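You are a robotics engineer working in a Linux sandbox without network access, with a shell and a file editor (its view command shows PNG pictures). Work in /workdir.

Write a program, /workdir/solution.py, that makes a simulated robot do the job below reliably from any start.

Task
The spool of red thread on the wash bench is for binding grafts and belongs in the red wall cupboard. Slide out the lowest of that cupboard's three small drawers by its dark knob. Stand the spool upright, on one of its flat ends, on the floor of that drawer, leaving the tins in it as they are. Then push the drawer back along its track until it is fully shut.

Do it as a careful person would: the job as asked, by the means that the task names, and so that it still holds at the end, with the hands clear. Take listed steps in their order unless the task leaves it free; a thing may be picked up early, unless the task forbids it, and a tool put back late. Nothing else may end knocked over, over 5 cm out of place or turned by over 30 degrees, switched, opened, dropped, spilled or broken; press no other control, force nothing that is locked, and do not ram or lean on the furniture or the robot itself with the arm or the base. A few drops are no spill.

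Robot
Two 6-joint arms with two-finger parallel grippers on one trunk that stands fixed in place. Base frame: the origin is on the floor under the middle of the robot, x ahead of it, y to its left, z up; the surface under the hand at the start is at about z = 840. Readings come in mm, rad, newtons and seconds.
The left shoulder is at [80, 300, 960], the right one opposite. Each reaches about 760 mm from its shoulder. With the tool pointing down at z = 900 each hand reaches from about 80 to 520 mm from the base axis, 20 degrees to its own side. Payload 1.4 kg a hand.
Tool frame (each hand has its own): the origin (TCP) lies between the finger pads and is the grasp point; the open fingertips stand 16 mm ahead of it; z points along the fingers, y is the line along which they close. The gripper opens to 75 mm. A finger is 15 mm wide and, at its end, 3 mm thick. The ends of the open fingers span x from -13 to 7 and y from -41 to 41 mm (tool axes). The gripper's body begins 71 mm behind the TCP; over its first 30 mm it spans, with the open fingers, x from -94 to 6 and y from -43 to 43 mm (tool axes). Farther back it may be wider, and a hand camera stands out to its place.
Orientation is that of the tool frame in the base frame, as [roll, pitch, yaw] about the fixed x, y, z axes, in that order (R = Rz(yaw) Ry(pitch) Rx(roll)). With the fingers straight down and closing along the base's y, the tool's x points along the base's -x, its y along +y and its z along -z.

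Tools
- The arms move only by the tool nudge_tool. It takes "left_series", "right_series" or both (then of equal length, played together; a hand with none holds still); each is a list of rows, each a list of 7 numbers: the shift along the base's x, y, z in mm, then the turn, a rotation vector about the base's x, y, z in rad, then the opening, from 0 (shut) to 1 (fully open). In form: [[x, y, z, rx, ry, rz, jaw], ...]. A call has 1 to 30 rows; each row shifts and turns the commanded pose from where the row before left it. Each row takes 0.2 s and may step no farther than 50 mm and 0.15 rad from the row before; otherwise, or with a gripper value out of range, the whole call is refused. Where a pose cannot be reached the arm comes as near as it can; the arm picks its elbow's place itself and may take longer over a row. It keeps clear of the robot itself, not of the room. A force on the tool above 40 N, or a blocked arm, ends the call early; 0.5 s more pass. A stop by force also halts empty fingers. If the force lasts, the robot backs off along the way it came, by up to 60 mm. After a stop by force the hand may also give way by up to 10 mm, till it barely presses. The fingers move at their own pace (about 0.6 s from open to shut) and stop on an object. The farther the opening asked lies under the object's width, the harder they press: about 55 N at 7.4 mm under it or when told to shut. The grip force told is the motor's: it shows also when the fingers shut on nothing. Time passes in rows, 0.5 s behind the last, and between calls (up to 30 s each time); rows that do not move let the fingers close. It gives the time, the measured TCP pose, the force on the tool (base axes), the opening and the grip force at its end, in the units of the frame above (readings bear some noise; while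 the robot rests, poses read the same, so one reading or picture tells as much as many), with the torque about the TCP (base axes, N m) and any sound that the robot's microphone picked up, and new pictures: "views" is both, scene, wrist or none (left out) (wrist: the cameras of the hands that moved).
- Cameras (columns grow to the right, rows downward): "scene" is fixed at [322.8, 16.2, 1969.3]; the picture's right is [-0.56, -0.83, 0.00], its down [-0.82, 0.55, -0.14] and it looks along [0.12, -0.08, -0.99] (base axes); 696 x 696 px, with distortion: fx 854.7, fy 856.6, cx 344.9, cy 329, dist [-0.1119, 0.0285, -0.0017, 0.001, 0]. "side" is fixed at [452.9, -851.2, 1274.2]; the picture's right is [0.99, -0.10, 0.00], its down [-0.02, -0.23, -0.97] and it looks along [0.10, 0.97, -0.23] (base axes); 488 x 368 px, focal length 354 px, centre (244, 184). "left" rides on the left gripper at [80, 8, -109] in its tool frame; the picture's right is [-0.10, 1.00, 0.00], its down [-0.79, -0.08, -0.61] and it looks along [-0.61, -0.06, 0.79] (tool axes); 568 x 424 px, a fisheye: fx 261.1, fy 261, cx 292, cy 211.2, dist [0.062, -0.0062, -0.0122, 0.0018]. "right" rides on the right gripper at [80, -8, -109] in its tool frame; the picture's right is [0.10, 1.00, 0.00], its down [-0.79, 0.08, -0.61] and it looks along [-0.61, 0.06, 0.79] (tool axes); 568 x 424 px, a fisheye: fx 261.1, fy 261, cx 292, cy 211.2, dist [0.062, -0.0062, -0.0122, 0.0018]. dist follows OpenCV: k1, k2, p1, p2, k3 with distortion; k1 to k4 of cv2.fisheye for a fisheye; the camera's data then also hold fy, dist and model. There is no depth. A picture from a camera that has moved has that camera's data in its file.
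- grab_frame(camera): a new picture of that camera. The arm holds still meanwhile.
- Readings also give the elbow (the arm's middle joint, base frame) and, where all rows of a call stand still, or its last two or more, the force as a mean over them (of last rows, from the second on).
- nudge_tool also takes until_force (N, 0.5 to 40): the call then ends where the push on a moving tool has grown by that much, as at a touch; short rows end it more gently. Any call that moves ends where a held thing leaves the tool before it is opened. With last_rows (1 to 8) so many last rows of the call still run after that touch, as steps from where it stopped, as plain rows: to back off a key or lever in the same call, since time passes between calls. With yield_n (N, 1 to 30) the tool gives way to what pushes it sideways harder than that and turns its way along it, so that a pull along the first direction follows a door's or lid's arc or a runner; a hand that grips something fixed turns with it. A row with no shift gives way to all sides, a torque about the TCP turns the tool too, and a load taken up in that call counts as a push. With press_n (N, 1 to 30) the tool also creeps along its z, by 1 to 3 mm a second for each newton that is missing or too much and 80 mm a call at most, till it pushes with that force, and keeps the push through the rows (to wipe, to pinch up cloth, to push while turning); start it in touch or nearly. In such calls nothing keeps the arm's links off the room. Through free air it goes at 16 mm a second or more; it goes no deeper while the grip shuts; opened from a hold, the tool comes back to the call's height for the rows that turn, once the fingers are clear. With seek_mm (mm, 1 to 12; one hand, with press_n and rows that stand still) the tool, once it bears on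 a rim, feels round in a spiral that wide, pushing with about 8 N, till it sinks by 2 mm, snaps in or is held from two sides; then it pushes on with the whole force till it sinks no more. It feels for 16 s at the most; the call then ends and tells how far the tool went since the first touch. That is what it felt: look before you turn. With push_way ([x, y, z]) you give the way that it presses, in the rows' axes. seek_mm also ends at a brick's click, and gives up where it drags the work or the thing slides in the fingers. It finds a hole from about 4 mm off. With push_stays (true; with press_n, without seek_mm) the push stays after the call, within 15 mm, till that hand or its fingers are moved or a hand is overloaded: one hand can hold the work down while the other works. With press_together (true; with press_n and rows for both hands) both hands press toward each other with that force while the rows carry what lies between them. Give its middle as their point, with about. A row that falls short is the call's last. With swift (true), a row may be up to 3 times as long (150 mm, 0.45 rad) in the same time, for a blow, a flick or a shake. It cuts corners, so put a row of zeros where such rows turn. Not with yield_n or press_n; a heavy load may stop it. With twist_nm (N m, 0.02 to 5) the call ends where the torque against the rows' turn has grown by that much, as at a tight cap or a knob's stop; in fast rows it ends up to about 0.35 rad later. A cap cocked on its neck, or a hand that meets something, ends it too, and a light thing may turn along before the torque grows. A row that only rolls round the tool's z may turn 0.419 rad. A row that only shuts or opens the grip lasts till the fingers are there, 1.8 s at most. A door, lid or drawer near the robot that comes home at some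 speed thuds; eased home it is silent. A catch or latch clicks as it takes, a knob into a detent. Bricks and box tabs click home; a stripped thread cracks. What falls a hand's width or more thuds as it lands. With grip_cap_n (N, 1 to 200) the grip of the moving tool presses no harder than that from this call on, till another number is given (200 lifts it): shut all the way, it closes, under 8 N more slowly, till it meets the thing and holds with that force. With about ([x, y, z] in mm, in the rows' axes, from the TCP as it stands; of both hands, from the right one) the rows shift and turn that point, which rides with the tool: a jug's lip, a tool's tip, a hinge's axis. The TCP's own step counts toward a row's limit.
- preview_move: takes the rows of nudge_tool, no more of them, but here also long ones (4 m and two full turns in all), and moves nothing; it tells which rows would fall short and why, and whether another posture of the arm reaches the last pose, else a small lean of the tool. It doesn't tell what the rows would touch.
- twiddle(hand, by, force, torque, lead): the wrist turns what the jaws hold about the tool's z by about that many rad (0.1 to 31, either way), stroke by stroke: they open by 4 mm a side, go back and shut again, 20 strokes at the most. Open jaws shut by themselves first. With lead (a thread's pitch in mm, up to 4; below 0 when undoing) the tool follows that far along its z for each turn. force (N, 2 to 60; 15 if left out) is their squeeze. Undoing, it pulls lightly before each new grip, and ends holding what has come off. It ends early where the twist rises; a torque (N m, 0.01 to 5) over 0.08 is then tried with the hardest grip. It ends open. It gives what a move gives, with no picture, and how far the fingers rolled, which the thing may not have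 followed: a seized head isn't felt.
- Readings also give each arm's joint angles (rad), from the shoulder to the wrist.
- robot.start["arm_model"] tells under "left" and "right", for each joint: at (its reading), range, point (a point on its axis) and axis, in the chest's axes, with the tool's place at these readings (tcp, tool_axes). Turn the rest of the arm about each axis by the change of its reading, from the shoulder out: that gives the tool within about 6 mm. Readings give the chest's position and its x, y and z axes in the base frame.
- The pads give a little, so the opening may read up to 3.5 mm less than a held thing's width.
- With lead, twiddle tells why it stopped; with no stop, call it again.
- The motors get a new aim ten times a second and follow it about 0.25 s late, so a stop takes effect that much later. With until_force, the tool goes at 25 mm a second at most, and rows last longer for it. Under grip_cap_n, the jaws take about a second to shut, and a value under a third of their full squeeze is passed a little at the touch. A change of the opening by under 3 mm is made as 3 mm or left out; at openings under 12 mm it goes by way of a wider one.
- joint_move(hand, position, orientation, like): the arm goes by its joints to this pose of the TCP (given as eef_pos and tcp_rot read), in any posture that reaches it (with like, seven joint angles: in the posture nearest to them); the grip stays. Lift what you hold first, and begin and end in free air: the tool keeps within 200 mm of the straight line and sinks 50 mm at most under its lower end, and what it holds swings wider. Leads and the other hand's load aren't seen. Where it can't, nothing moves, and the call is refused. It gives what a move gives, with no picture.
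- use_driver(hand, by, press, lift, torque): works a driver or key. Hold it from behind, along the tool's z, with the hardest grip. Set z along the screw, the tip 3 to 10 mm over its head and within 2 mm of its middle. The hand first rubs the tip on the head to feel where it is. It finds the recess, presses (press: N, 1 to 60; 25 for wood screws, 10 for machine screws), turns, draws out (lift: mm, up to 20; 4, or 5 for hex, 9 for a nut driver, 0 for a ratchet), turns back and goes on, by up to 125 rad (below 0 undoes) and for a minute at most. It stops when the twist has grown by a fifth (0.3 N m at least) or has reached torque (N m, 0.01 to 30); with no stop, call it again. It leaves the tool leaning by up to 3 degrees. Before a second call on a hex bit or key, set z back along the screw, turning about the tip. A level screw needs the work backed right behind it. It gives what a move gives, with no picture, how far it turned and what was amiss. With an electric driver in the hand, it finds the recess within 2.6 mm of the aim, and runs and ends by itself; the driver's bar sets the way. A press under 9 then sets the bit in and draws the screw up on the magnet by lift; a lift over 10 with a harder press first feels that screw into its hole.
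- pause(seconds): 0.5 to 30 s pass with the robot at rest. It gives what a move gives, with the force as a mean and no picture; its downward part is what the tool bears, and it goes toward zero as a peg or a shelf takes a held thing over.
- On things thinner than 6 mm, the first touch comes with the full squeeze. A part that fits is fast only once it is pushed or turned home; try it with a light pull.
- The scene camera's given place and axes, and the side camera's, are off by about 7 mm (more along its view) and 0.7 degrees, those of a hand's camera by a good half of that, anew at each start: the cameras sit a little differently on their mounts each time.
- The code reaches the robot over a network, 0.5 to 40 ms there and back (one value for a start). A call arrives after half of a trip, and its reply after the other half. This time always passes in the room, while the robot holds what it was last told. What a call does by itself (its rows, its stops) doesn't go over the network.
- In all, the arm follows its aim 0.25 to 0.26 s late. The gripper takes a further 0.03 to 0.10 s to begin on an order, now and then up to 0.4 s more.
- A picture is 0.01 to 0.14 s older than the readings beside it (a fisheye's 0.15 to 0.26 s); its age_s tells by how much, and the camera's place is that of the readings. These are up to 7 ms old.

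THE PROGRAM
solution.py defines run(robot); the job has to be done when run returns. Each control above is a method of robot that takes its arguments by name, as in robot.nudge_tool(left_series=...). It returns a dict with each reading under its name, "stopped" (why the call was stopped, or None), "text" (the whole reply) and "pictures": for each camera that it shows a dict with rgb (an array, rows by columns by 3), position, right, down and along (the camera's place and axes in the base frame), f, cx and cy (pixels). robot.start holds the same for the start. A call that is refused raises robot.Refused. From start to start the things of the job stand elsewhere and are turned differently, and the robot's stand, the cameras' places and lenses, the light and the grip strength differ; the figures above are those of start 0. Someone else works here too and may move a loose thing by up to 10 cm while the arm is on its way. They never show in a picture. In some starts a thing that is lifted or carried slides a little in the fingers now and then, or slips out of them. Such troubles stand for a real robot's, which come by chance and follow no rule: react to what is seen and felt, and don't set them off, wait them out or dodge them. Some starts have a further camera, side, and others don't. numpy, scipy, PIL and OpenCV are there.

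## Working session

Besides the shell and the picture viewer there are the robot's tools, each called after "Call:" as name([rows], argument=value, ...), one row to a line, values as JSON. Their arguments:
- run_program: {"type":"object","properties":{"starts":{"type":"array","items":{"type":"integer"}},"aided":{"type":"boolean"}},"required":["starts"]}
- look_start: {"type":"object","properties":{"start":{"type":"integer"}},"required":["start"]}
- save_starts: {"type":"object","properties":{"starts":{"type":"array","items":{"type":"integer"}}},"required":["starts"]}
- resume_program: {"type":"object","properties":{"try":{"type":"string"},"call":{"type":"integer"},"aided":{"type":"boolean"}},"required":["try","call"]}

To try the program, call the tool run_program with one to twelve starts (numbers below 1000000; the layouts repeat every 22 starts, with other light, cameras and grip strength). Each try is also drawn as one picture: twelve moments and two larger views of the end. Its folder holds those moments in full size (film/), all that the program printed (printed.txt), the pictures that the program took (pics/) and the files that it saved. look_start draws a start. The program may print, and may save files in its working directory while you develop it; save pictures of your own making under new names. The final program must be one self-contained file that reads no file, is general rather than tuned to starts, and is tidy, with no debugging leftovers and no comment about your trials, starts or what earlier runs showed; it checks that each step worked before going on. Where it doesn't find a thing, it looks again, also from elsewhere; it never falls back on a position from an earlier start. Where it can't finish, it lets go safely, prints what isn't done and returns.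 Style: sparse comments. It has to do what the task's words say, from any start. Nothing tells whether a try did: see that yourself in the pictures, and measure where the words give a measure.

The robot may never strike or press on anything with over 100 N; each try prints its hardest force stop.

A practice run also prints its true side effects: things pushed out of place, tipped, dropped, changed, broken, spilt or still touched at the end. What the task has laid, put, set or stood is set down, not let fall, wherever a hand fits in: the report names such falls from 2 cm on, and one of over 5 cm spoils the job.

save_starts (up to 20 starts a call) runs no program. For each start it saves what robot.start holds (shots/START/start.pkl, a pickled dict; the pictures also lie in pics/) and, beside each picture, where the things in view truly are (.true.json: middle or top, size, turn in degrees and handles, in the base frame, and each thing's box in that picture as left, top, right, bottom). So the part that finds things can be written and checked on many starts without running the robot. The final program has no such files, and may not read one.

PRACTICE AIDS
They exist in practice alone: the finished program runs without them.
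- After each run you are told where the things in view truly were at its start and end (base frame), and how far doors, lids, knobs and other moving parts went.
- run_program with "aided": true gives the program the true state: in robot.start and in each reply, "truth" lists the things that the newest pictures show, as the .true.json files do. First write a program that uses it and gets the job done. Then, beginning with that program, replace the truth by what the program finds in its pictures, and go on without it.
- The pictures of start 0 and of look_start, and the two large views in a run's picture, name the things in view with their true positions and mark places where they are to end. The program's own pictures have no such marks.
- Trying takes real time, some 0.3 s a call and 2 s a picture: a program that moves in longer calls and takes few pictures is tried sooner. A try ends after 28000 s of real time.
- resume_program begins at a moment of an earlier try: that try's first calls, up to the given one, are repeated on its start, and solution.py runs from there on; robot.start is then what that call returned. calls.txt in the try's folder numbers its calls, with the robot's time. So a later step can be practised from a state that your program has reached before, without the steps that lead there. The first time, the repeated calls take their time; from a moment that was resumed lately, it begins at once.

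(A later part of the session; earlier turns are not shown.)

```bash
cd /workdir && cat build.sh && wc -l src/* && cat src/10_base.py src/20_vision.py
```

```text
#!/bin/bash
cd /workdir
cat src/10_base.py src/20_vision.py src/30_arm.py src/40_job.py > solution.py
cp solution.py geo.py
[ "$1" = dev ] && cat src/90_dev.py >> solution.py
cd tmp && python3 -c "import sys; sys.path.insert(0,'..'); import solution"
   75 src/10_base.py
  299 src/20_vision.py
  168 src/30_arm.py
  404 src/40_job.py
   68 src/90_dev.py
 1014 total
"""Puts the spool of red thread into the lowest drawer of the red wall cupboard.

The left hand works the drawer, the right hand carries the spool. The arms' readings are a few millimetres
and degrees off, so each hand corrects them by fitting models of the cupboard or the spool to its pictures.
Lengths are in mm, angles in rad.
"""
import contextlib
import itertools
import math

import cv2
import numpy as np
from scipy.interpolate import interp1d
from scipy.ndimage import binary_opening, map_coordinates
from scipy.spatial import cKDTree
from scipy.spatial.transform import Rotation, Slerp

AHEAD, LEFT, UP = np.eye(3)
DEG = math.pi / 180
LEVEL = np.array([[0.0, 0.0, 1.0], [0.0, 1.0, 0.0], [-1.0, 0.0, 0.0]])

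# The cupboard's frame: origin at the tip of the lowest knob when shut, x into the cupboard, z up.
TRAVEL = 158.0
PITCH = 88.5
KNOB = np.array([7.6, 11.0, 11.0])
FACE, PANEL_BACK, PANEL_HALF, PANEL_LOW, PANEL_TOP = 24.0, 36.0, 168.0, -29.0, 55.5
LABEL_HALF, LABEL_LOW, LABEL_TOP = 35.2, 23.7, 48.1
SEAM = 57.3
FLOOR, WALL_IN, WALL_OUT, WALL_TOP = -18.0, 151.0, 159.0, 42.0
KNOB_HEIGHT, BENCH_EDGE = 317.0, -200.0

SPOOL_HALF, SPOOL_RADIUS = 22.0, 15.7
THREAD_HALF, THREAD_RADIUS = 17.85, 13.75
SOAP_HEIGHT = 18.0

FULL_GAP, KNOB_GAP, RELEASE_GAP = 75.0, 56.0, 48.0
FULL_SPAN = 516.3
START_HEIGHT = 44.5
# In a good grip the spool's axis crosses the fingers' lower edge at CROSSING (tool axes), BITE under its top.
CROSSING, BITE = np.array([7.0, 0.0, 4.0]), 13.0


class Failed(Exception):
    """A step could not be done."""


class Stopped(Failed):
    """The robot ended a move early."""


def unit(v):
    v = np.asarray(v, float)
    return v / (np.linalg.norm(v, axis=-1, keepdims=True) + 1e-12)


def rot(vector):
    return Rotation.from_rotvec(vector).as_matrix()


def rotvec(matrix):
    return Rotation.from_matrix(matrix).as_rotvec()


def aim(heading, tilt, roll=0.0):
    """Tool axes with the fingers tilted from straight down toward a heading."""
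    return rot(heading * UP) @ rot(-tilt * LEFT) @ np.diag([-1.0, 1.0, -1.0]) @ rot(roll * UP)


def grid(*ranges):
    return np.array(list(itertools.product(*ranges)), float)


def box_distance(points, low, high):
    d = np.maximum(np.asarray(low) - points, points - np.asarray(high))
    return np.linalg.norm(np.maximum(d, 0), axis=-1) + np.minimum(d.max(-1), 0)


class View:
    """A picture with its lens and its place."""

    def __init__(self, picture):
        self.rgb = cv2.GaussianBlur(np.asarray(picture["rgb"], np.float32), (0, 0), 0.6)
        self.size = np.array(self.rgb.shape[1::-1])
        self.p = np.array(picture["position"], float)
        self.R = rot(rotvec(np.array([picture[k] for k in ("right", "down", "along")], float).T))
        self.f = np.array([picture["f"], picture.get("fy", picture["f"])], float)
        self.c = np.array([picture["cx"], picture["cy"]], float)
        self.fisheye = picture.get("model") == "fisheye"
        self.dist = np.array(picture.get("dist", np.zeros(5)), float)
        self.clear = np.ones(self.rgb.shape[:2], np.uint8)
        r, g, b = np.moveaxis(cv2.GaussianBlur(self.rgb, (0, 0), 0.8) + 6, -1, 0)
        self.red, self.blue = np.log(r / g), np.log(b / g)

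    def pixels(self, local):
        x, y, z = np.moveaxis(np.asarray(local, float), -1, 0)
        if self.fisheye:
            r = np.hypot(x, y) + 1e-9
            a = np.minimum(np.arctan2(r, z), 1.4)
            k = a * np.polyval(np.r_[self.dist[::-1], 1], a * a) / r
            u, v = x * k, y * k
        else:
            k1, k2, p1, p2, k3 = self.dist
            z = np.maximum(z, 1.0)
            x, y = np.clip(x / z, -1.2, 1.2), np.clip(y / z, -1.2, 1.2)
            s = x * x + y * y
            k = 1 + s * (k1 + s * (k2 + s * k3))
            u = x * k + 2 * p1 * x * y + p2 * (s + 2 * x * x)
            v = y * k + p1 * (s + 2 * y * y) + 2 * p2 * x * y
        return np.stack([u, v], -1) * self.f + self.c

    def project(self, points):
        return self.pixels((np.asarray(points, float) - self.p) @ self.R)

    def rays(self, pixels):
        n = (np.asarray(pixels, float) - self.c) / self.f
        if self.fisheye:
            r = np.linalg.norm(n, axis=-1, keepdims=True) + 1e-9
            a = np.minimum(r, 1.4)
            for _ in range(8):
                a = np.minimum(r / np.polyval(np.r_[self.dist[::-1], 1], a * a), 1.4)
            return np.concatenate([n / r * np.sin(a), np.cos(a)], -1) @ self.R.T
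        flat = cv2.undistortPoints(n.reshape(-1, 1, 2), np.eye(3), self.dist).reshape(n.shape)
        return unit(np.concatenate([flat, np.ones_like(flat[..., :1])], -1)) @ self.R.T

    def at_height(self, pixels, z):
        rays = self.rays(pixels)
        return self.p + rays * (z - self.p[2]) / np.minimum(rays[..., 2:], -1e-3)

    def shows(self, pixels):
        inside = np.all((pixels > 3) & (pixels < self.size - 4), -1)
        if self.fisheye:
            inside &= np.linalg.norm((pixels - self.c) / self.f, axis=-1) < 1.08
        u, v = np.moveaxis(np.clip(pixels, 0, self.size - 1).astype(int), -1, 0)
        return inside & (self.clear[v, u] > 0)

    def cover(self, points, margin=7):
        """Marks the picture of a convex body as hidden."""
        hull = cv2.convexHull(np.round(self.project(points)).astype(np.int32))
        cv2.fillConvexPoly(self.clear, hull, 0)
        cv2.polylines(self.clear, [hull], True, 0, margin)

    def move(self, shift, turn):
        self.p, self.R = self.p + shift, rot(turn) @ self.R


def sample(image, pixels, order=1):
    flat = np.reshape(pixels, (-1, 2))
    return map_coordinates(image, flat[:, ::-1].T, order=order, mode="nearest").reshape(pixels.shape[:-1])


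def find_edges(image, at, normal, reach, dark_line):
    """Searches along the normals for the best rise or dark line; gives its offsets and contrasts."""
    steps = np.arange(-reach - 3, reach + 3.01, 0.5)
    along = normal[:, ::-1] * [1, -1]
    line = at[:, None] + steps[:, None] * normal[:, None]
    profile = np.mean([sample(image, line + k * along[:, None]) for k in (-1, 0, 1)], 0)
    shifted = [profile[:, k:len(steps) - 12 + k] for k in range(13)]
    if dark_line:
        rise, level = np.minimum(shifted[0], shifted[12]) - shifted[6], np.maximum(shifted[0], shifted[12])
    else:
        rise, level = shifted[7] + shifted[8] - shifted[5] - shifted[4], shifted[8] + shifted[4]
    steps = steps[6:-6]
    best = np.argmax(rise * (1 - 0.4 * (steps / reach) ** 2), 1)
    rows, inner = np.arange(len(at)), np.clip(best, 1, len(steps) - 2)
    a, b, c = (rise[rows, inner + k] for k in (-1, 0, 1))
    offset = steps[inner] + 0.5 * np.clip(0.5 * (a - c) / np.minimum(a - 2 * b + c, -1e-6), -1, 1)
    return offset, np.where(best == inner, b / (np.abs(level[rows, inner]) + 10), 0)


def fit_outline(view, outline, sigma, reaches, guess=None):
    """Fits parameters, expected at 0 +- sigma, so that a model's outline lies on the picture's edges.

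    outline(x) lists groups of (image, points, tangents, bright sides, weights) in the camera's frame; a
    group without bright sides is a dark line. Gives the parameters and, for each group, the weight of
    the points that found their edge and of those in view.
    """
    sigma = np.asarray(sigma, float)
    x = np.zeros(len(sigma)) if guess is None else np.array(guess, float)

    def misses(x):
        return [np.sum((view.pixels(g[1]) - f[0]) * f[1], 1) for g, f in zip(outline(x), found)]

    for reach in reaches:
        found = []
        for image, points, tangents, sides, weights in outline(x):
            at = view.pixels(points)
            normal = unit((view.pixels(points + tangents) - at)[:, ::-1] * [1, -1])
            if sides is not None:
                normal[np.sum(normal * (view.pixels(points + sides) - at), 1) < 0] *= -1
            offset, contrast = find_edges(image, at, normal, reach, sides is None)
            seen = view.shows(at) * weights
            found.append((at + offset[:, None] * normal, normal, seen * np.clip(contrast / 0.08 - 0.4, 0, 1), seen))
        weights, scale = np.concatenate([f[2] for f in found]), 0.3 * reach
        miss = np.concatenate(misses(x))
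        J = np.array([np.concatenate(misses(x + d)) - miss for d in np.diag(0.01 * sigma)]).T / 0.01
        step = np.zeros(len(x))
        for _ in range(4):
            w = weights / (1 + ((miss + J @ step) / scale) ** 2) ** 2 / scale ** 2
            step = -np.linalg.solve(J.T @ (w[:, None] * J) + np.eye(len(x)), J.T @ (w * miss) + x / sigma)
        x = x + sigma * step
    return x, np.array([(np.sum(f[2] * (np.abs(m) < 1.2)), np.sum(f[3])) for f, m in zip(found, misses(x))])


def fit_fingers(view, p, R, gap, guesses):
    """How far the hand camera sits from its given place, in tool axes, and how sure that is."""
    outer = np.array([[6, 3.2, 13], [6, 7.1, -10], [6, 15.4, -30], [6, 22.1, -46]])
    inner = np.array([[-11.2, 0, 11], [-20.2, 0, 0], [-29.2, 0, -14], [-38.5, 0, -28]])
    marks = [(np.array([6, y, 16.4]), LEFT, UP) for y in (1.2, 1.5, 1.8)]
    for line, side in ((outer, LEFT), (inner, -LEFT)):
        marks += [(a + t * (b - a), unit(b - a), side) for a, b in zip(line, line[1:]) for t in (0.17, 0.5, 0.83)]
    marks = np.array(marks)
    marks[:, 0, 1] += gap / 2 + 0.7
    points, tangents, sides = np.concatenate([marks, marks * [1, -1, 1]]).swapaxes(0, 1)
    axes, origin = R.T @ view.R, (view.p - p) @ R

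    def outline(x):
        return [(view.rgb[..., 0], (points - origin - x) @ axes, tangents @ axes, sides @ axes, 1.0)]

    fits = [fit_outline(view, outline, [6, 6, 6], (8, 6, 4, 2), guess) for guess in guesses]
    shift, ((hit, seen),) = max(fits, key=lambda fit: fit[1][0, 0])
    return shift, hit / max(seen, 1)


class Cupboard:
    """Where the cupboard is and how far its lowest drawer is out."""

    def __init__(self, origin):
        self.origin, self.out = np.array(origin, float), 0.0

    @property
    def knob(self):
        return self.origin - self.out * AHEAD

    def clearance(self, points):
        """How far points are from the cupboard and its open drawer."""
        points, out = points - self.origin, self.out
        points[..., 1] = np.abs(points[..., 1])
        boxes = [((FACE - out, -1, PANEL_LOW), (PANEL_BACK - out, PANEL_HALF, PANEL_TOP)),
                 ((FACE - out, WALL_IN, PANEL_LOW), (FACE, WALL_OUT, WALL_TOP)),
                 ((FACE, -1, SEAM), (250, 180, 700)), ((FACE, WALL_IN, -50), (250, 180, 700)),
                 ((-out, -11, -11), (FACE - out, 11, 11)), ((0, -11, PITCH - 11), (FACE, 11, 2 * PITCH + 11))]
        return np.min([box_distance(points, *box) for box in boxes], 0)

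    @staticmethod
    def per_drawer(points, out):
        return np.concatenate([points + [-out * (i == 0), 0, PITCH * i] for i in range(3)])

    @staticmethod
    def in_sight(points, eye, out):
        """Which points on the drawers' fronts the lowest one doesn't hide."""
        seen = np.ones(len(points), bool)
        for x in (FACE - out, PANEL_BACK - out):
            t = (x - eye[0]) / np.maximum(points[:, 0] - eye[0], 1e-6)
            _, y, z = (eye + t[:, None] * (points - eye)).T
            seen &= ~((t > 0) & (points[:, 0] > x + 15) & (np.abs(y) < PANEL_HALF + 2) & (z > PANEL_LOW) & (z < PANEL_TOP + 2))
        return seen

    def search(self, view, shifts, turns):
        """The changes of the camera's place that best put pale labels and dark knobs on red fronts."""
        label = [[FACE, y, z] for y in (-27, 27) for z in (30, 42)]
        knob = [[KNOB[0], y, 0] for y in (-4, 4)]
        paint = [[FACE, y, z] for y in (-46, 46) for z in (5, 36)]
        points = self.per_drawer(np.array(label + knob + paint, float), self.out)
        sight = self.in_sight(points, view.p - self.origin, self.out)
        light = np.log(cv2.GaussianBlur(view.rgb, (0, 0), 1.2).mean(2) + 6)
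        offsets, ranked = self.origin + points - view.p - shifts[:, None], []
        for turn in turns:
            at = view.pixels(offsets @ (rot(turn) @ view.R))
            red, lit, seen = (a.reshape(-1, 3, 10) for a in
                              (sample(view.red, at, 0), sample(light, at, 0), view.shows(at) & sight))
            seen_paint = seen[..., 6:] + 1e-3
            red, lit = (np.average(a[..., 6:], -1, seen_paint, keepdims=True) - a for a in (red, lit))
            lit[..., :4] *= -1
            match = np.clip(np.minimum(red / 0.3, lit / 0.25), -0.3, 1) * seen
            score = (match[..., :4].sum(-1) + 2 * match[..., 4:6].sum(-1)).sum(-1)
            ranked += [(score[i], np.r_[shifts[i], turn]) for i in np.argsort(-score)[:12]]
        return [change for _, change in sorted(ranked, key=lambda r: -r[0])]

    def fit(self, view, guess, sigma):
        """Refines a change of the camera's place (shift, turn) and of the drawer's travel."""
        marks = [([FACE, y, z], LEFT, side) for y in np.linspace(-30, 30, 7)
                 for z, side in ((LABEL_LOW, UP), (LABEL_TOP, -UP))]
        marks += [([FACE, s * LABEL_HALF, z], UP, -s * LEFT) for z in np.linspace(28, 44, 5) for s in (-1, 1)]
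        label, label_tangents, label_sides = np.array(marks).swapaxes(0, 1)
        seams = np.array([[FACE + 1, y, SEAM + PITCH * i] for y in np.linspace(-155, 155, 20)
                          for i in range(int(self.out > 10), 2)])
        angles = np.arange(14)[:, None] * math.pi / 7
        pale = view.rgb[..., 1:].mean(2)

        def outline(x):
            eye, R, out = view.p + x[:3] - self.origin, rot(x[3:6]) @ view.R, self.out + x[6]
            labels = self.per_drawer(label, out)
            centres = self.per_drawer(KNOB[0] * AHEAD[None], out)[:, None]
            toward = (eye - centres) / KNOB
            across = unit(np.cross(toward, LEFT + 0.01))
            rim = np.cos(angles) * across + np.sin(angles) * np.cross(unit(toward), across)
            knobs, knob_tangents, knob_sides = (a.reshape(-1, 3) for a in (
                centres + KNOB * rim, unit(KNOB * np.cross(toward, rim)), unit(KNOB * rim)))
            groups = [(pale, labels, np.tile(label_tangents, (3, 1)), np.tile(label_sides, (3, 1))),
                      (view.rgb[..., 0], knobs, knob_tangents, knob_sides),
                      (view.rgb[..., 0], seams, LEFT, None)]
            return [(image, (points - eye) @ R, tangents @ R, None if sides is None else sides @ R,
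                     self.in_sight(points, eye, out)) for image, points, tangents, sides in groups]

        return fit_outline(view, outline, sigma, (6, 5, 3, 2, 2), np.r_[guess, 0])

    def best_fit(self, view, shifts, turns, sigma):
        fits = [self.fit(view, guess, sigma) for guess in self.search(view, shifts, turns)[:12:3]]
        return max(fits, key=lambda fit: fit[1][:, 0].sum())


def spool_outline(centre, axis, eye):
    """Points, tangents and inward sides of the outlines of the red thread and of the pale ends."""
    toward = eye - centre
    height = toward @ axis
    front = unit(toward - height * axis)
    side = np.cross(axis, front)
    away = max(toward @ front, 2 * SPOOL_RADIUS)
    hidden = max(abs(height) - THREAD_HALF, 0) / away * math.sqrt(SPOOL_RADIUS ** 2 - THREAD_RADIUS ** 2)

    def arc(level, radius, angles):
        out = np.cos(angles)[:, None] * front + np.sin(angles)[:, None] * side
        return np.stack([centre + radius * out + level * axis, np.cross(axis, out), 0 * out - np.sign(level) * axis], 1)

    thread, ends, fan = [], [], np.linspace(-1, 1, 9)
    for s in (-1, 1):
        out = THREAD_RADIUS / away * front + s * math.sqrt(1 - (THREAD_RADIUS / away) ** 2) * side
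        levels = math.copysign(1, height) * np.linspace(1.5 - THREAD_HALF, max(THREAD_HALF - 2 - hidden, -12), 9)
        thread.append([(centre + THREAD_RADIUS * out + level * axis, axis, -out) for level in levels])
        radius = SPOOL_RADIUS if s * height > THREAD_HALF else THREAD_RADIUS
        thread.append(arc(s * THREAD_HALF, radius, fan * math.asin(0.8 * THREAD_RADIUS / radius)))
        ends.append(arc(s * SPOOL_HALF, SPOOL_RADIUS, 1.45 * fan + math.pi * (s * height > SPOOL_HALF)))
    return np.concatenate(thread).swapaxes(0, 1), np.concatenate(ends).swapaxes(0, 1)


def fit_spool(view, centre, axis, pivot, spread, lean, guess=None):
    """The spool's centre and axis and the share of its outline that matches.

    It is expected within spread of the centre and within lean of the axis, turned about the pivot. The fit
    begins there, or with a wide search at a guessed offset.
    """
    images = np.clip(view.rgb @ np.float32([1, -1.75, 0.3]) + 40, 0, None), view.rgb[..., 1:].mean(2)

    def place(x):
        return pivot + rot(x[3:]) @ (centre + x[:3] - pivot), rot(x[3:]) @ axis

    def outline(x):
        return [(image, (points - view.p) @ view.R, tangents @ view.R, sides @ view.R, 1.0)
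                for image, (points, tangents, sides) in zip(images, spool_outline(*place(x), view.p))]

    x, sigma = None, np.r_[np.broadcast_to(spread, 3), np.broadcast_to(lean, 3)]
    if guess is not None:
        x, _ = fit_outline(view, lambda x: outline(x)[:1], sigma, (10, 8, 6, 4, 3), [*guess, 0, 0, 0])
    x, ((hit, seen), _) = fit_outline(view, outline, sigma, (4, 3, 3, 2, 2), x)
    return *place(x), hit / max(seen, 24)


def spool_points(centre, axis):
    across = unit(np.cross(axis, [0.02, 1, 0.01]))
    angles = np.arange(12)[:, None] * math.pi / 6
    rim = SPOOL_RADIUS * (np.cos(angles) * across + np.sin(angles) * np.cross(axis, across))
    return centre + np.concatenate([rim - SPOOL_HALF * axis, rim + SPOOL_HALF * axis])


def thread_blobs(view):
    """Middles and solid angles of the patches as red as the thread."""
    mask = (view.red > 0.85) & (view.red + view.blue > 0.6) & (view.rgb[..., 0] > 18)
    _, _, stats, middles = cv2.connectedComponentsWithStats(mask.astype(np.uint8))
    blobs = []
    for area, middle in zip(stats[1:, 4], middles[1:]):
        if area >= 25:
            ray, right, down = view.rays(middle + [[0, 0], [1, 0], [0, 1]])
            blobs.append((middle, area * np.linalg.norm(np.cross(right - ray, down - ray))))
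    return sorted(blobs, key=lambda blob: -blob[1])
```

```bash
cd /workdir && cat src/30_arm.py
```

```text
def hand_parts(gap):
    """The two fingers and the gripper's body as point sets in tool axes."""
    profile = ((16, 3, -8), (5, 5, -16), (-10, 7, -27), (-20, 11, -33), (-30, 15.5, -40), (-40, 20, -55),
               (-50, 23, -90), (-62, 24, -94))
    finger = np.array([[x, gap / 2 + y, z] for z, thick, back in profile for x in (7, back) for y in (0, thick)])
    return finger, finger * [1, -1, 1], grid((6, -20, -94), np.linspace(-43, 43, 5), (-62, -70, -78, -86))


def hand_points(gap):
    """Points on the right hand, its wrist and its camera, in tool axes."""
    wrist = [[-44 + 29 * math.cos(a), 29 * math.sin(a), z] for a in (-1.5, -0.7, 0, 0.7, 1.5) for z in range(-190, -80, 20)]
    stalk = grid(range(-15, 80, 8), (-12, 4), (-127, -118))
    camera = [89, -9, -121] + 12.5 * grid((-1, 0, 1), (-1, 1), (-1, 0, 1)) @ rot(-0.66 * LEFT).T
    return np.concatenate([*hand_parts(gap), wrist, stalk, camera])


class Arm:
    """One arm. Its poses are the true ones as far as known: the readings with bias and twist applied."""

    def __init__(self, robot, side):
        self.robot, self.side = robot, side
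        self.base = np.array([60.0, 300.0 if side == "left" else -300.0, robot.start["chest position"][2]])
        self.bias, self.twist = np.zeros(3), np.eye(3)
        self.read(robot.start)
        self.command, self.trim = (self.read_p, self.read_R), np.zeros(6)
        self.jaw = min(self.gap / FULL_GAP, 1.0)
        view = View(robot.start["pictures"][side])
        self.given_mount = (view.p - self.read_p) @ self.read_R
        self.mounts = []
        self.calibrate(view)

    def read(self, reply):
        self.read_p = np.array(reply[self.side + "_eef_pos"], float)
        self.read_R = Rotation.from_euler("xyz", reply[self.side + "_tcp_rot"]).as_matrix()
        self.gap = reply[self.side + "_finger_gap"]
        self.force = np.array(reply[self.side + "_contact_force"], float)

    @property
    def p(self):
        return self.read_p + self.bias

    @property
    def R(self):
        return self.twist @ self.read_R

    @property
    def mount(self):
        return self.given_mount + (np.median(self.mounts, 0) if self.mounts else 0)

    def calibrate(self, view):
        if self.gap > 50:
            steps = (-12, -6, 0, 6, 12)
            guesses = self.mounts[-3:] if len(self.mounts) > 1 else grid(steps, steps[1:-1], steps)
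            shift, share = fit_fingers(view, self.read_p, self.read_R, self.gap, guesses)
            if share > 0.7:
                self.mounts.append(shift)

    def look(self):
        view = View(self.robot.grab_frame(camera=self.side)["pictures"][self.side])
        self.calibrate(view)
        view.p, view.R = self.p + self.R @ self.mount, self.twist @ view.R
        for part in hand_parts(self.gap):
            view.cover(self.p + part @ self.R.T)
        return view

    def correct(self, shift, turn):
        """Takes over a change of the camera's place."""
        eye = self.p + self.R @ self.mount + shift
        self.twist = rot(turn) @ self.twist
        self.bias = eye - self.R @ self.mount - self.read_p

    def wrist(self, p, R):
        """For tool poses as read: the line from the shoulder to the wrist, and the way of the next link."""
        centre = p - R @ [44, 0, 166.5] - self.base
        outward = unit(centre * [1, 1, 0])
        normal = np.cross(UP, outward)
        link = unit(R[..., 2] - np.sum(R[..., 2] * normal, -1, keepdims=True) * normal)
        return centre - 74 * link - 20 * outward, link

    def span(self, p, R):
        return np.linalg.norm(self.wrist(p - self.bias, self.twist.T @ R)[0], axis=-1)

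    def posture(self, p, R):
        """Elbow and wrist for a tool pose, and the room left to the joints' limits in mm."""
        R = self.twist.T @ R
        wrist, link = self.wrist(p - self.bias, R)
        outward = unit(wrist * [1, 1, 0])
        normal = np.cross(UP, outward)
        span, slope = np.linalg.norm(wrist), math.atan2(wrist @ outward, wrist[2])
        upper = slope - math.acos(np.clip((span ** 2 + 264 ** 2 - 252.3 ** 2) / (2 * 264 * span), -1, 1))
        elbow = 264 * (math.sin(upper) * outward + math.cos(upper) * UP)
        forearm = wrist - elbow
        bend = math.atan2(np.cross(forearm, link) @ normal, forearm @ link) - 0.24
        roll = math.acos(np.clip(R[:, 0] @ np.cross(normal, link), -1, 1))
        slack = min(1.536 - abs(bend), 1.53 - abs(math.asin(R[:, 2] @ normal)), 2.06 - roll)
        shoulder = self.base + 20 * outward + self.bias
        return shoulder + elbow, shoulder + wrist, min(FULL_SPAN - span, span - 200, 100 * slack)

    def send(self, rows):
        for first in range(0, len(rows), 30):
            series = [[*map(float, row), float(self.jaw)] for row in rows[first:first + 30]]
            reply = self.robot.nudge_tool(**{self.side + "_series": series})
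            self.read(reply)
            if reply["stopped"]:
                self.command, self.trim = (self.read_p, self.read_R), np.zeros(6)
                raise Stopped(reply["stopped"])

    def move(self, *poses, pace=30.0, rigid=False):
        """Goes smoothly through poses, at most pace mm a row.

        A rigid move keeps the elbow still: near full stretch, friction makes the hand jerk when it bends.
        """
        points, turns = [self.command[0]], [self.command[1]]
        for p, R in poses:
            p, R = p - self.bias + self.trim[:3], rot(self.trim[3:]) @ self.twist.T @ R
            if rigid:
                line = self.wrist(p, R)[0]
                p = p - line + unit(line) * np.linalg.norm(self.wrist(*self.command)[0])
            points.append(p)
            turns.append(R)
        turns = Rotation.from_matrix(turns)
        lengths = np.maximum(np.linalg.norm(np.diff(points, axis=0), axis=1),
                             300 * (turns[1:] * turns[:-1].inv()).magnitude())
        marks = np.r_[0, np.cumsum(lengths + 1e-3)]
        t = np.linspace(0, 1, math.ceil(1.5 * marks[-1] / pace) + 1)
        along = np.minimum(marks[-1] * t * t * (3 - 2 * t), marks[-1])
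        path, axes = interp1d(marks, points, axis=0)(along), Slerp(marks, turns)(along)
        rows = np.c_[np.diff(path, axis=0), (axes[1:] * axes[:-1].inv()).as_rotvec()]
        self.command = points[-1], turns[-1].as_matrix()
        self.send([*rows, np.zeros(6)])

    def travel(self, *poses):
        self.trim = np.zeros(6)
        self.move(*poses)

    def step(self, p, R, pace, rigid=False, tolerance=0.0):
        """Moves, then leads the command by what the soft joints leave over; tells whether that is in tolerance."""
        self.move((p, R), pace=pace, rigid=rigid)
        miss = np.r_[p - self.p, rotvec(R @ self.R.T)]
        if rigid:
            outward = unit(self.wrist(*self.command)[0])
            miss[:3] -= (miss[:3] @ outward) * outward
        if max(np.linalg.norm(miss[:3]), 100 * np.linalg.norm(miss[3:])) < tolerance:
            return True
        limit = np.repeat([18, 4 * DEG], 3)
        self.trim = np.clip(self.trim + 0.7 * miss, -limit, limit)
        return False

    def settle(self, p, R, tolerance=2.0, pace=12.0, rigid=False):
        for _ in range(7):
            if self.step(p, R, pace, rigid, tolerance):
                return

    def lower(self, p, R):
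        """Sinks from just above a pose until what the hand holds stands, or to a little under that pose."""
        stalls = 0
        for depth in np.arange(-6, 16, 2):
            before = self.p[2]
            self.move((p - depth * UP, R), pace=2, rigid=True)
            stalls = stalls + 1 if before - self.p[2] < 0.8 and self.p[2] < p[2] + 5 else 0
            if stalls == 2 or self.p[2] < p[2] - 6:
                return

    def grip(self, gap):
        self.jaw = gap / FULL_GAP
        self.send(np.zeros((4, 6)))
```

```bash
cd /workdir && cat src/40_job.py
```

```text
class Job:
    def __init__(self, robot):
        self.robot = robot
        self.left, self.right = Arm(robot, "left"), Arm(robot, "right")
        self.bench = self.right.p[2] - START_HEIGHT
        self.cupboard = Cupboard([620, 0, self.bench + KNOB_HEIGHT])
        self.left_rest = np.array([390, 200, self.bench + 250]), aim(-0.4, 1.3)
        self.right_rest = np.array([400, -330, self.bench + 190]), aim(0, 38 * DEG)
        self.lane = self.held = self.site = None
        self.trail = []

    def overhead(self, spread=24):
        """A scene picture placed by the cupboard, and the shift of the camera that this took."""
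        for _ in range(2):
            view = View(self.robot.grab_frame(camera="scene")["pictures"]["scene"])
            steps = np.arange(-spread, spread + 1, 3)
            sigma = [spread, spread, 12, 0.008, 0.008, 0.008, 0.01 + 0.02 * self.cupboard.out]
            x, found = self.cupboard.best_fit(view, grid(steps, steps, (-15, 0, 15)), [np.zeros(3)], sigma)
            if found[0, 0] > 25:
                view.move(x[:3], x[3:6])
                return view, x[:3]
        return None, np.zeros(3)

    def register(self, arm, view, spread=4.0, lean=1.2 * DEG, play=0.01):
        """Corrects an arm and the drawer's travel by a picture of the cupboard; tells whether it was seen."""
        steps = np.linspace(-4, 4, 2 * int(spread ** 0.5 * 3) + 1) * spread
        shifts = grid((-spread, 0, spread), steps, steps)
        turns = [k * lean * view.R[:, 2] for k in (-1, 0, 1)]
        x, found = self.cupboard.best_fit(view, shifts, turns, [spread] * 3 + [lean] * 3 + [play])
        hit, seen = found.sum(0)
        if found[0, 0] < 15 or hit < 0.55 * seen:
            return False
        arm.correct(x[:3], x[3:6])
        self.cupboard.out += x[6]
        return True

    def find_cupboard(self):
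        left, cupboard = self.left, self.cupboard
        left.travel((left.p + [-20, 0, 90], left.R), self.left_rest)
        self.right.travel((self.right.p + 90 * UP, self.right.R), self.right_rest)
        cupboard.origin[:2] -= self.overhead(120)[1][:2]
        for aside, spread in ((0, 15), (50, 30), (-40, 40)):
            left.travel((cupboard.origin + [-170, aside, 0], LEVEL))
            if self.register(left, left.look(), spread, 4 * DEG):
                shared = left.bias * [0.5, 0.5, 0]
                cupboard.origin, left.bias = cupboard.origin - shared, left.bias - shared
                return
        raise Failed("the red cupboard was not found")

    def face_knob(self, play):
        """Brings the left hand before the knob and measures from there."""
        for back, aside in ((55, 0), (75, 25), (90, -15)):
            self.left.settle(self.cupboard.knob + [-back, aside, 0], LEVEL, tolerance=5, pace=25)
            if self.register(self.left, self.left.look(), 7, 2 * DEG, play):
                return
        raise Failed("the lowest knob was not seen")

    def take_knob(self, play):
        left = self.left
        for _ in range(3):
            left.jaw = KNOB_GAP / FULL_GAP
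            self.face_knob(play)
            left.settle(self.cupboard.knob - 22 * AHEAD, LEVEL)
            self.register(left, left.look())
            left.settle(self.cupboard.knob + 3 * AHEAD, LEVEL, pace=8)
            left.grip(0)
            if 17 < left.gap < 25:
                return
            left.grip(KNOB_GAP)
        raise Failed("the knob could not be gripped")

    def slide_drawer(self, goal, play):
        """Leads the drawer by its knob to an end of its track, then lets go and measures where it is."""
        left, cupboard = self.left, self.cupboard
        self.take_knob(play)
        way = math.copysign(1, cupboard.out - goal) * AHEAD
        start, R = left.p, left.R
        left.trim = np.r_[left.command[0] - left.read_p, rotvec(left.command[1] @ left.read_R.T)]
        length, ordered, done, stalls = abs(goal - cupboard.out), 0.0, 0.0, 0
        with contextlib.suppress(Stopped):
            while stalls < 3 and ordered < length + 60:
                ordered += max(length - done - 12, 3.5)
                left.move((start + ordered * way, R), pace=9 if length - done > 20 else 1.0)
                done, before = (left.p - start) @ way, done
                stalls = stalls + 1 if done - before < 1.3 and done > length - 8 else 0
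        cupboard.out = float(np.clip(cupboard.out - (left.p - start)[0], 0, TRAVEL))
        left.travel((left.p, left.R))
        left.grip(KNOB_GAP)
        self.face_knob(6)

    def open_drawer(self):
        for attempt in range(3):
            self.slide_drawer(TRAVEL, 6 if attempt else 0.01)
            if self.cupboard.out > TRAVEL - 6:
                self.left.travel(self.left_rest)
                return
        raise Failed("the drawer did not come out")

    def shut_drawer(self):
        for _ in range(3):
            self.slide_drawer(0, 4)
            if self.cupboard.out < 2:
                self.left.travel(self.left_rest)
                return
        raise Failed("the drawer is not fully shut")

    def choose_lane(self):
        """Finds the strip of the drawer's floor that is farthest from the green tins and from the sides."""
        view, _ = self.overhead()
        if view is None:
            raise Failed("the open drawer was not seen")
        xs, ys = np.arange(-100, -20, 3), np.arange(-140, 141, 2)
        red = sample(view.red, view.project(self.cupboard.origin + grid(xs, ys, (FLOOR + 15,)))).reshape(len(xs), -1)
        green = red < np.percentile(red, 80, axis=1, keepdims=True) - 0.3
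        taken = np.r_[-WALL_IN, ys[green.mean(0) > 0.25], WALL_IN]
        widest = np.argmax(np.diff(taken))
        if taken[widest + 1] - taken[widest] < 75:
            raise Failed("there is no free place in the drawer")
        self.lane = min(taken[widest:widest + 2].mean(), taken[widest] + 60)

    def guess_spool(self, view):
        """Rough centres of what may be the spool, by its size in the picture and its height on the bench."""
        for middle, size in thread_blobs(view)[:4]:
            ray = view.rays(middle)
            by_size = math.sqrt(4 * THREAD_HALF * THREAD_RADIUS * max(math.hypot(*ray[:2]) ** 2, 0.3) / size)
            drop = view.p[2] - self.bench - SPOOL_HALF
            doubt = 14 + 0.05 * by_size
            miss = drop + ray[2] * by_size
            gain = -ray[2] * (0.12 * by_size) ** 2 / ((0.12 * by_size * ray[2]) ** 2 + doubt ** 2)
            centre = view.p + (by_size + gain * miss + 0.5 * THREAD_RADIUS) * ray
            if by_size < 900 and abs(miss) < 3 * doubt + 0.35 * abs(drop):
                yield centre

    def spot_spool(self, view, lean=3 * DEG, known=None):
        """The centre of the spool where it stands on the bench, if the picture shows it.

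        Since the spool is upright and its height known, this also corrects the arm and the picture.
        """
        arm, fits = self.right, []
        for guess in self.guess_spool(view):
            level = np.r_[guess[:2], self.bench + SPOOL_HALF]
            fits.append(fit_spool(view, level, UP, arm.p, (60, 60, 10), lean, guess - level))
        fits = [fit for fit in fits if fit[2] > 0.75]
        if known is not None:
            fits.insert(0, fit_spool(view, known, UP, arm.p, 2, lean))
        centre, axis, share = max(fits, key=lambda fit: fit[2], default=(None, None, 0))
        if share < 0.6:
            return None
        turn = np.cross(axis, UP)
        upright = arm.p + rot(turn) @ (centre - arm.p)
        upright[2] = self.bench + SPOOL_HALF
        shift = upright + rot(turn) @ (view.p - centre) - view.p
        arm.correct(shift, turn)
        view.move(shift, turn)
        return upright

    def clutter(self, view, centre):
        """Offsets from the spool of places on the bench that hold something pale, such as soap, or are unseen."""
        ys = np.arange(-200, self.cupboard.origin[1] + BENCH_EDGE - centre[1], 4)
        offsets = grid(np.arange(-200, 30, 4), ys, (15 - SPOOL_HALF,))
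        at = view.project(centre + offsets)
        seen, tint = view.shows(at), sample(view.blue - view.red, at)
        taken = np.where(seen, tint > np.median(tint[seen]) + 0.4, np.linalg.norm(offsets, axis=1) > 60)
        return offsets[binary_opening(taken.reshape(-1, len(ys)), iterations=2).ravel(), :2]

    def overlook(self, target):
        """A pose beside the cupboard from which the right hand sees a place on the bench and its surroundings."""
        x, y, _ = self.cupboard.origin
        p = np.array([np.clip(target[0] - 145, 340, min(x - 10, 595)), min(y - 285, target[1]), self.bench + 125])
        p[1] = max(p[1], y - 310 - max(x - 60 - p[0], 0))
        return p, aim(math.atan2(target[1] - p[1], target[0] - p[0] + 140), 32 * DEG)

    def find_spool(self):
        arm = self.right
        p, R = self.right_rest
        for pose in ((p, R), (p - 30 * UP, aim(0, 8 * DEG)), (p + [30, -90, 0], aim(0.4, 35 * DEG)),
                     (p + [0, -40, 0], aim(-0.6, 30 * DEG))):
            arm.travel(pose)
            for guess in list(self.guess_spool(arm.look()))[:2]:
                for _ in range(2):
                    arm.travel(self.overlook(guess))
                    view = arm.look()
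                    centre = self.spot_spool(view)
                    if centre is None:
                        break
                    if np.linalg.norm(self.overlook(centre)[0] - self.overlook(guess)[0]) < 35:
                        return centre, self.clutter(view, centre)
                    guess = centre
        raise Failed("the spool was not found")

    def plan_grip(self, centre, clutter, least_slack):
        """The grip on the spool's top that keeps clear of everything and is nearest the wanted tilt.

        Gives the hand's axes and its offsets from the spool: at the grip, above it, and clear of the cupboard.
        """
        arm, hand, tree = self.right, hand_points(FULL_GAP), cKDTree(np.r_[centre[:2] + clutter, [[0, 0]]])
        motors = grid((-140, -112, -84), (-28, 0, 28), (-195, -166, -137))
        best_tilt = math.acos(-self.plan_descent()[-1][1][2, 2])
        options = grid(np.arange(-60, 61, 4), np.arange(36, 76, 2), (-10, 0, 10), (0, 4, 8))
        costs = (options[:, 1] - best_tilt / DEG) ** 2 / 30 + np.abs(options) @ [0.12, 0, 0.7, 2]
        best, plan = math.inf, None
        for cost, (*angles, shy) in sorted(zip(costs, map(tuple, options))):
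            if cost > best:
                break
            R = aim(*np.radians(angles))
            p = centre + (SPOOL_HALF - BITE + 0.6 * shy) * UP - R @ (CROSSING + shy * UP)
            if arm.span(p, R) > FULL_SPAN - least_slack:
                continue
            elbow, wrist, slack = arm.posture(p, R)
            points = p + hand @ R.T
            height = points[:, 2] - self.bench
            off_bench = np.maximum(height, points[:, 1] - self.cupboard.origin[1] - BENCH_EDGE - 15)
            off_clutter = np.maximum(height - SOAP_HEIGHT, tree.query(points[:, :2])[0] - 6)
            room = min(off_bench.min(), off_clutter.min())
            if room < 4 or slack < least_slack:
                continue
            lift = max(30, 30 - height.min())
            back = -unit(R[:, 2] * [1, 1, 0])
            above = lift * UP + np.clip(arm.span(p + lift * UP, R) - arm.span(p, R), 0, 15) * back
            clear = above + 25 * UP + 28 * back - np.clip(p[1] - self.cupboard.origin[1] + 330, 0, 30) * LEFT
            swept = np.r_[np.linspace(0 * above, above, 3), np.linspace(above, clear, 5)][:, None]
            headroom = min(self.cupboard.clearance(p + motors @ R.T + swept).min(),
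                           self.cupboard.clearance(np.linspace(elbow + 50 * UP, wrist, 8) + swept).min() - 38)
            cost += 4 * max(11 - room, 0) + 3 * max(8 - slack, 0) + max(50 - headroom, 0) ** 2 / 60
            if headroom > 6 and cost < best:
                best, plan = cost, (R, p - centre + [0 * above, above, clear])
        if plan is None:
            raise Failed("there is no room to grip the spool")
        return plan

    def check_hold(self, view):
        """Measures where the spool sits in the hand; tells whether it is there."""
        arm, (centre, axis) = self.right, self.held
        if arm.gap < 20:
            self.held = None
            return False
        centre, axis = arm.p + arm.R @ centre, arm.R @ axis
        fits = [fit_spool(view, centre, axis, arm.p, 5, 6 * DEG, k * axis) for k in (0, -5, 5, -10)]
        centre, axis, share = max(fits, key=lambda fit: fit[2])
        if share > 0.6:
            self.held = (centre - arm.p) @ arm.R, axis @ arm.R
        view.cover(spool_points(arm.p + arm.R @ self.held[0], arm.R @ self.held[1]))
        return True

    def back_out(self):
        """Takes the right hand out through the poses by which it came."""
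        while self.trail:
            p, R, rigid = self.trail[-1]
            self.right.step(p, R, 8 if rigid else 22, rigid)
            self.trail.pop()

    def close_in(self, centre, clutter):
        """Brings the open fingers round the spool; tells whether it was still there and they got to it."""
        arm = self.right
        R, (grip, above, clear) = self.plan_grip(centre, clutter, -15)
        arm.travel((centre + clear, R))
        for attempt in range(5):
            seen = self.spot_spool(arm.look(), (1 if attempt else 3) * DEG, centre)
            if seen is None or np.linalg.norm(seen - centre) > 25:
                return False
            centre = seen
            if attempt == 0 or arm.posture(centre + grip, R)[2] < 1:
                R, (grip, above, clear) = self.plan_grip(centre, clutter, 1)
            elif math.dist(centre + above, arm.p) < 4 and abs(arm.span(centre + above, R) - arm.span(arm.p, arm.R)) < 3:
                break
            self.trail = [(centre + clear, R, False)]
            arm.settle(centre + above, R, 3)
        self.trail.append((centre + above, R, True))
        for offset in (0.35 * above + 0.65 * grip, grip, grip):
            if np.linalg.norm(centre + offset - arm.p) > 2.5:
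                arm.settle(centre + offset, R, rigid=True)
                if (arm.p + arm.R @ arm.mount)[2] > self.bench + 10:
                    seen = self.spot_spool(arm.look(), 0.3 * DEG, centre)
                    if seen is None or np.linalg.norm(seen - centre) > 12:
                        return False
                    centre = seen
        self.site = centre, R, (grip, above, clear), arm.bias, arm.twist
        return ((centre + (SPOOL_HALF - 4) * UP - arm.p) @ arm.R)[2] < 13 and np.linalg.norm(centre + grip - arm.p) < 9

    def pick_spool(self):
        """Tells whether the spool is in the hand and lifted."""
        arm = self.right
        arm.jaw = 1.0
        if self.close_in(*self.find_spool()):
            arm.grip(0)
            if 24 < arm.gap < 35:
                self.held = (self.site[0] - arm.p) @ arm.R * [1, 0, 1], unit(arm.R[2] * [1, 0, 1])
            else:
                arm.grip(FULL_GAP)
        self.back_out()
        return self.held is not None and self.check_hold(arm.look())

    def put_back(self):
        """Stands the spool on the bench where it was taken from."""
        arm = self.right
        centre, R, (grip, above, clear), arm.bias, arm.twist = self.site
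        p = centre + grip
        p[2] = max(p[2], self.bench - (spool_points(*self.held) @ R[2]).min())
        arm.travel((np.r_[self.right_rest[0][:2], arm.p[2]], arm.R), self.right_rest, (centre + clear, R))
        self.trail = [(centre + clear, R, False), (centre + above, R, True)]
        arm.settle(centre + above, R, 4)
        arm.settle(p + 10 * UP, R, 3, rigid=True)
        arm.lower(p, R)
        arm.grip(FULL_GAP)
        self.held = None
        self.back_out()

    def plan_descent(self, slacks=(8, 16, 30, 50)):
        """Poses that lower the spool to the drawer's floor with the elbow kept still.

        The camera hangs below the hand, so the drawer's front has to pass between it and the gripper's body.
        """
        arm, cupboard, heights = self.right, self.cupboard, np.arange(90, -1, -10)
        plans = []
        for tilt in np.arange(54, 79, 0.5) * DEG:
            axes = np.array([aim(0, tilt + 0.15 * DEG * height) for height in heights])
            up = axes[-1][2]
            centre, axis = self.held or (CROSSING - (SPOOL_HALF - BITE) * up, up)
            spool = spool_points(centre, axis)
            points = np.r_[hand_points(RELEASE_GAP), spool] @ axes.swapaxes(1, 2)
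            for slack in slacks:
                path = cupboard.origin + grid((-35,), (self.lane,), FLOOR - (spool @ up).min() + heights)
                for _ in range(3):
                    path[:, 0] -= (arm.span(path, axes) - FULL_SPAN + slack) / 0.8
                if -80 < path[-1, 0] - cupboard.origin[0] < 0:
                    room = cupboard.clearance(path[:, None] + points).min()
                    lean = math.acos(min(axis @ up, 1)) / DEG
                    plans.append((min(room, 12) - lean ** 2 / 100, room, list(zip(path, axes))))
        _, room, poses = max(plans, key=lambda plan: plan[0], default=(0, -1, None))
        if room < 0:
            raise Failed("there is no room for the hand in the drawer")
        return poses

    def place_spool(self):
        """Carries the spool into the drawer and lets go once it stands on the floor."""
        arm, origin, R = self.right, self.cupboard.origin, aim(0, 86 * DEG)
        beside, over = origin + [-150, -285, 150], origin + [-130, self.lane, 150]
        self.plan_descent()
        arm.travel((np.r_[beside[:2], max(self.bench + 170, arm.p[2])], R), (beside, R))
        self.trail = [(beside, R, False), (over, R, False)]
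        for stage, (spread, lean) in enumerate(((12, 3 * DEG), (4, 1.2 * DEG), (2.5, 0.7 * DEG))):
            pose = self.plan_descent()[0] if stage == 2 else (over + stage * np.array([35, 0, -15]), R)
            arm.settle(*pose, tolerance=6 - stage, pace=20)
            view = arm.look()
            if not self.check_hold(view):
                return
            if not self.register(arm, view, spread, lean, 3 - stage) and stage == 1:
                raise Failed("the open drawer was not seen")
        poses = self.plan_descent([FULL_SPAN - arm.span(arm.p, arm.R)])
        for before, pose in zip(poses, poses[1:-1]):
            self.trail.append((*before, True))
            arm.step(*pose, pace=6, rigid=True)
        self.trail.append((*poses[-2], True))
        arm.lower(*poses[-1])
        arm.grip(RELEASE_GAP)
        self.held = None

    def spool_stands(self):
        """Whether the scene camera shows the spool's round, pale top in the drawer."""
        view, _ = self.overhead()
        if view is None:
            return False
        tops = self.cupboard.origin + grid(np.arange(-105, 10, 2), np.arange(-135, 136, 2), (FLOOR + 2 * SPOOL_HALF,))
        ring = np.array([rot(k * math.pi / 8 * UP)[0] for k in range(16)])
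        light = np.log(view.rgb[..., 1] + 6)
        inside, outside = (sample(light, view.project(tops[:, None] + (SPOOL_RADIUS + d) * ring)) for d in (-4, 4))
        return np.sort(inside - outside, 1)[:, 2].max() > 0.25

    def stow_spool(self):
        arm, trouble = self.right, "it could not be gripped"
        for _ in range(8):
            try:
                if self.held is not None or self.pick_spool():
                    self.place_spool()
                self.back_out()
            except Failed as reason:
                trouble = reason
                self.back_out()
                if arm.gap < 20:
                    self.held = None
                if self.held is not None and not isinstance(reason, Stopped):
                    self.put_back()
            if self.held is None:
                arm.travel(self.right_rest)
                if self.site is not None and self.spool_stands():
                    return
        raise Failed(f"the spool does not stand in the drawer ({trouble})")

    def run(self):
        self.find_cupboard()
        self.open_drawer()
        self.choose_lane()
        self.stow_spool()
        self.shut_drawer()


def run(robot):
    try:
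        Job(robot).run()
        print("Done: the spool stands in the lowest drawer, and the drawer is shut.")
    except Failed as reason:
        print("Not done:", reason)
```

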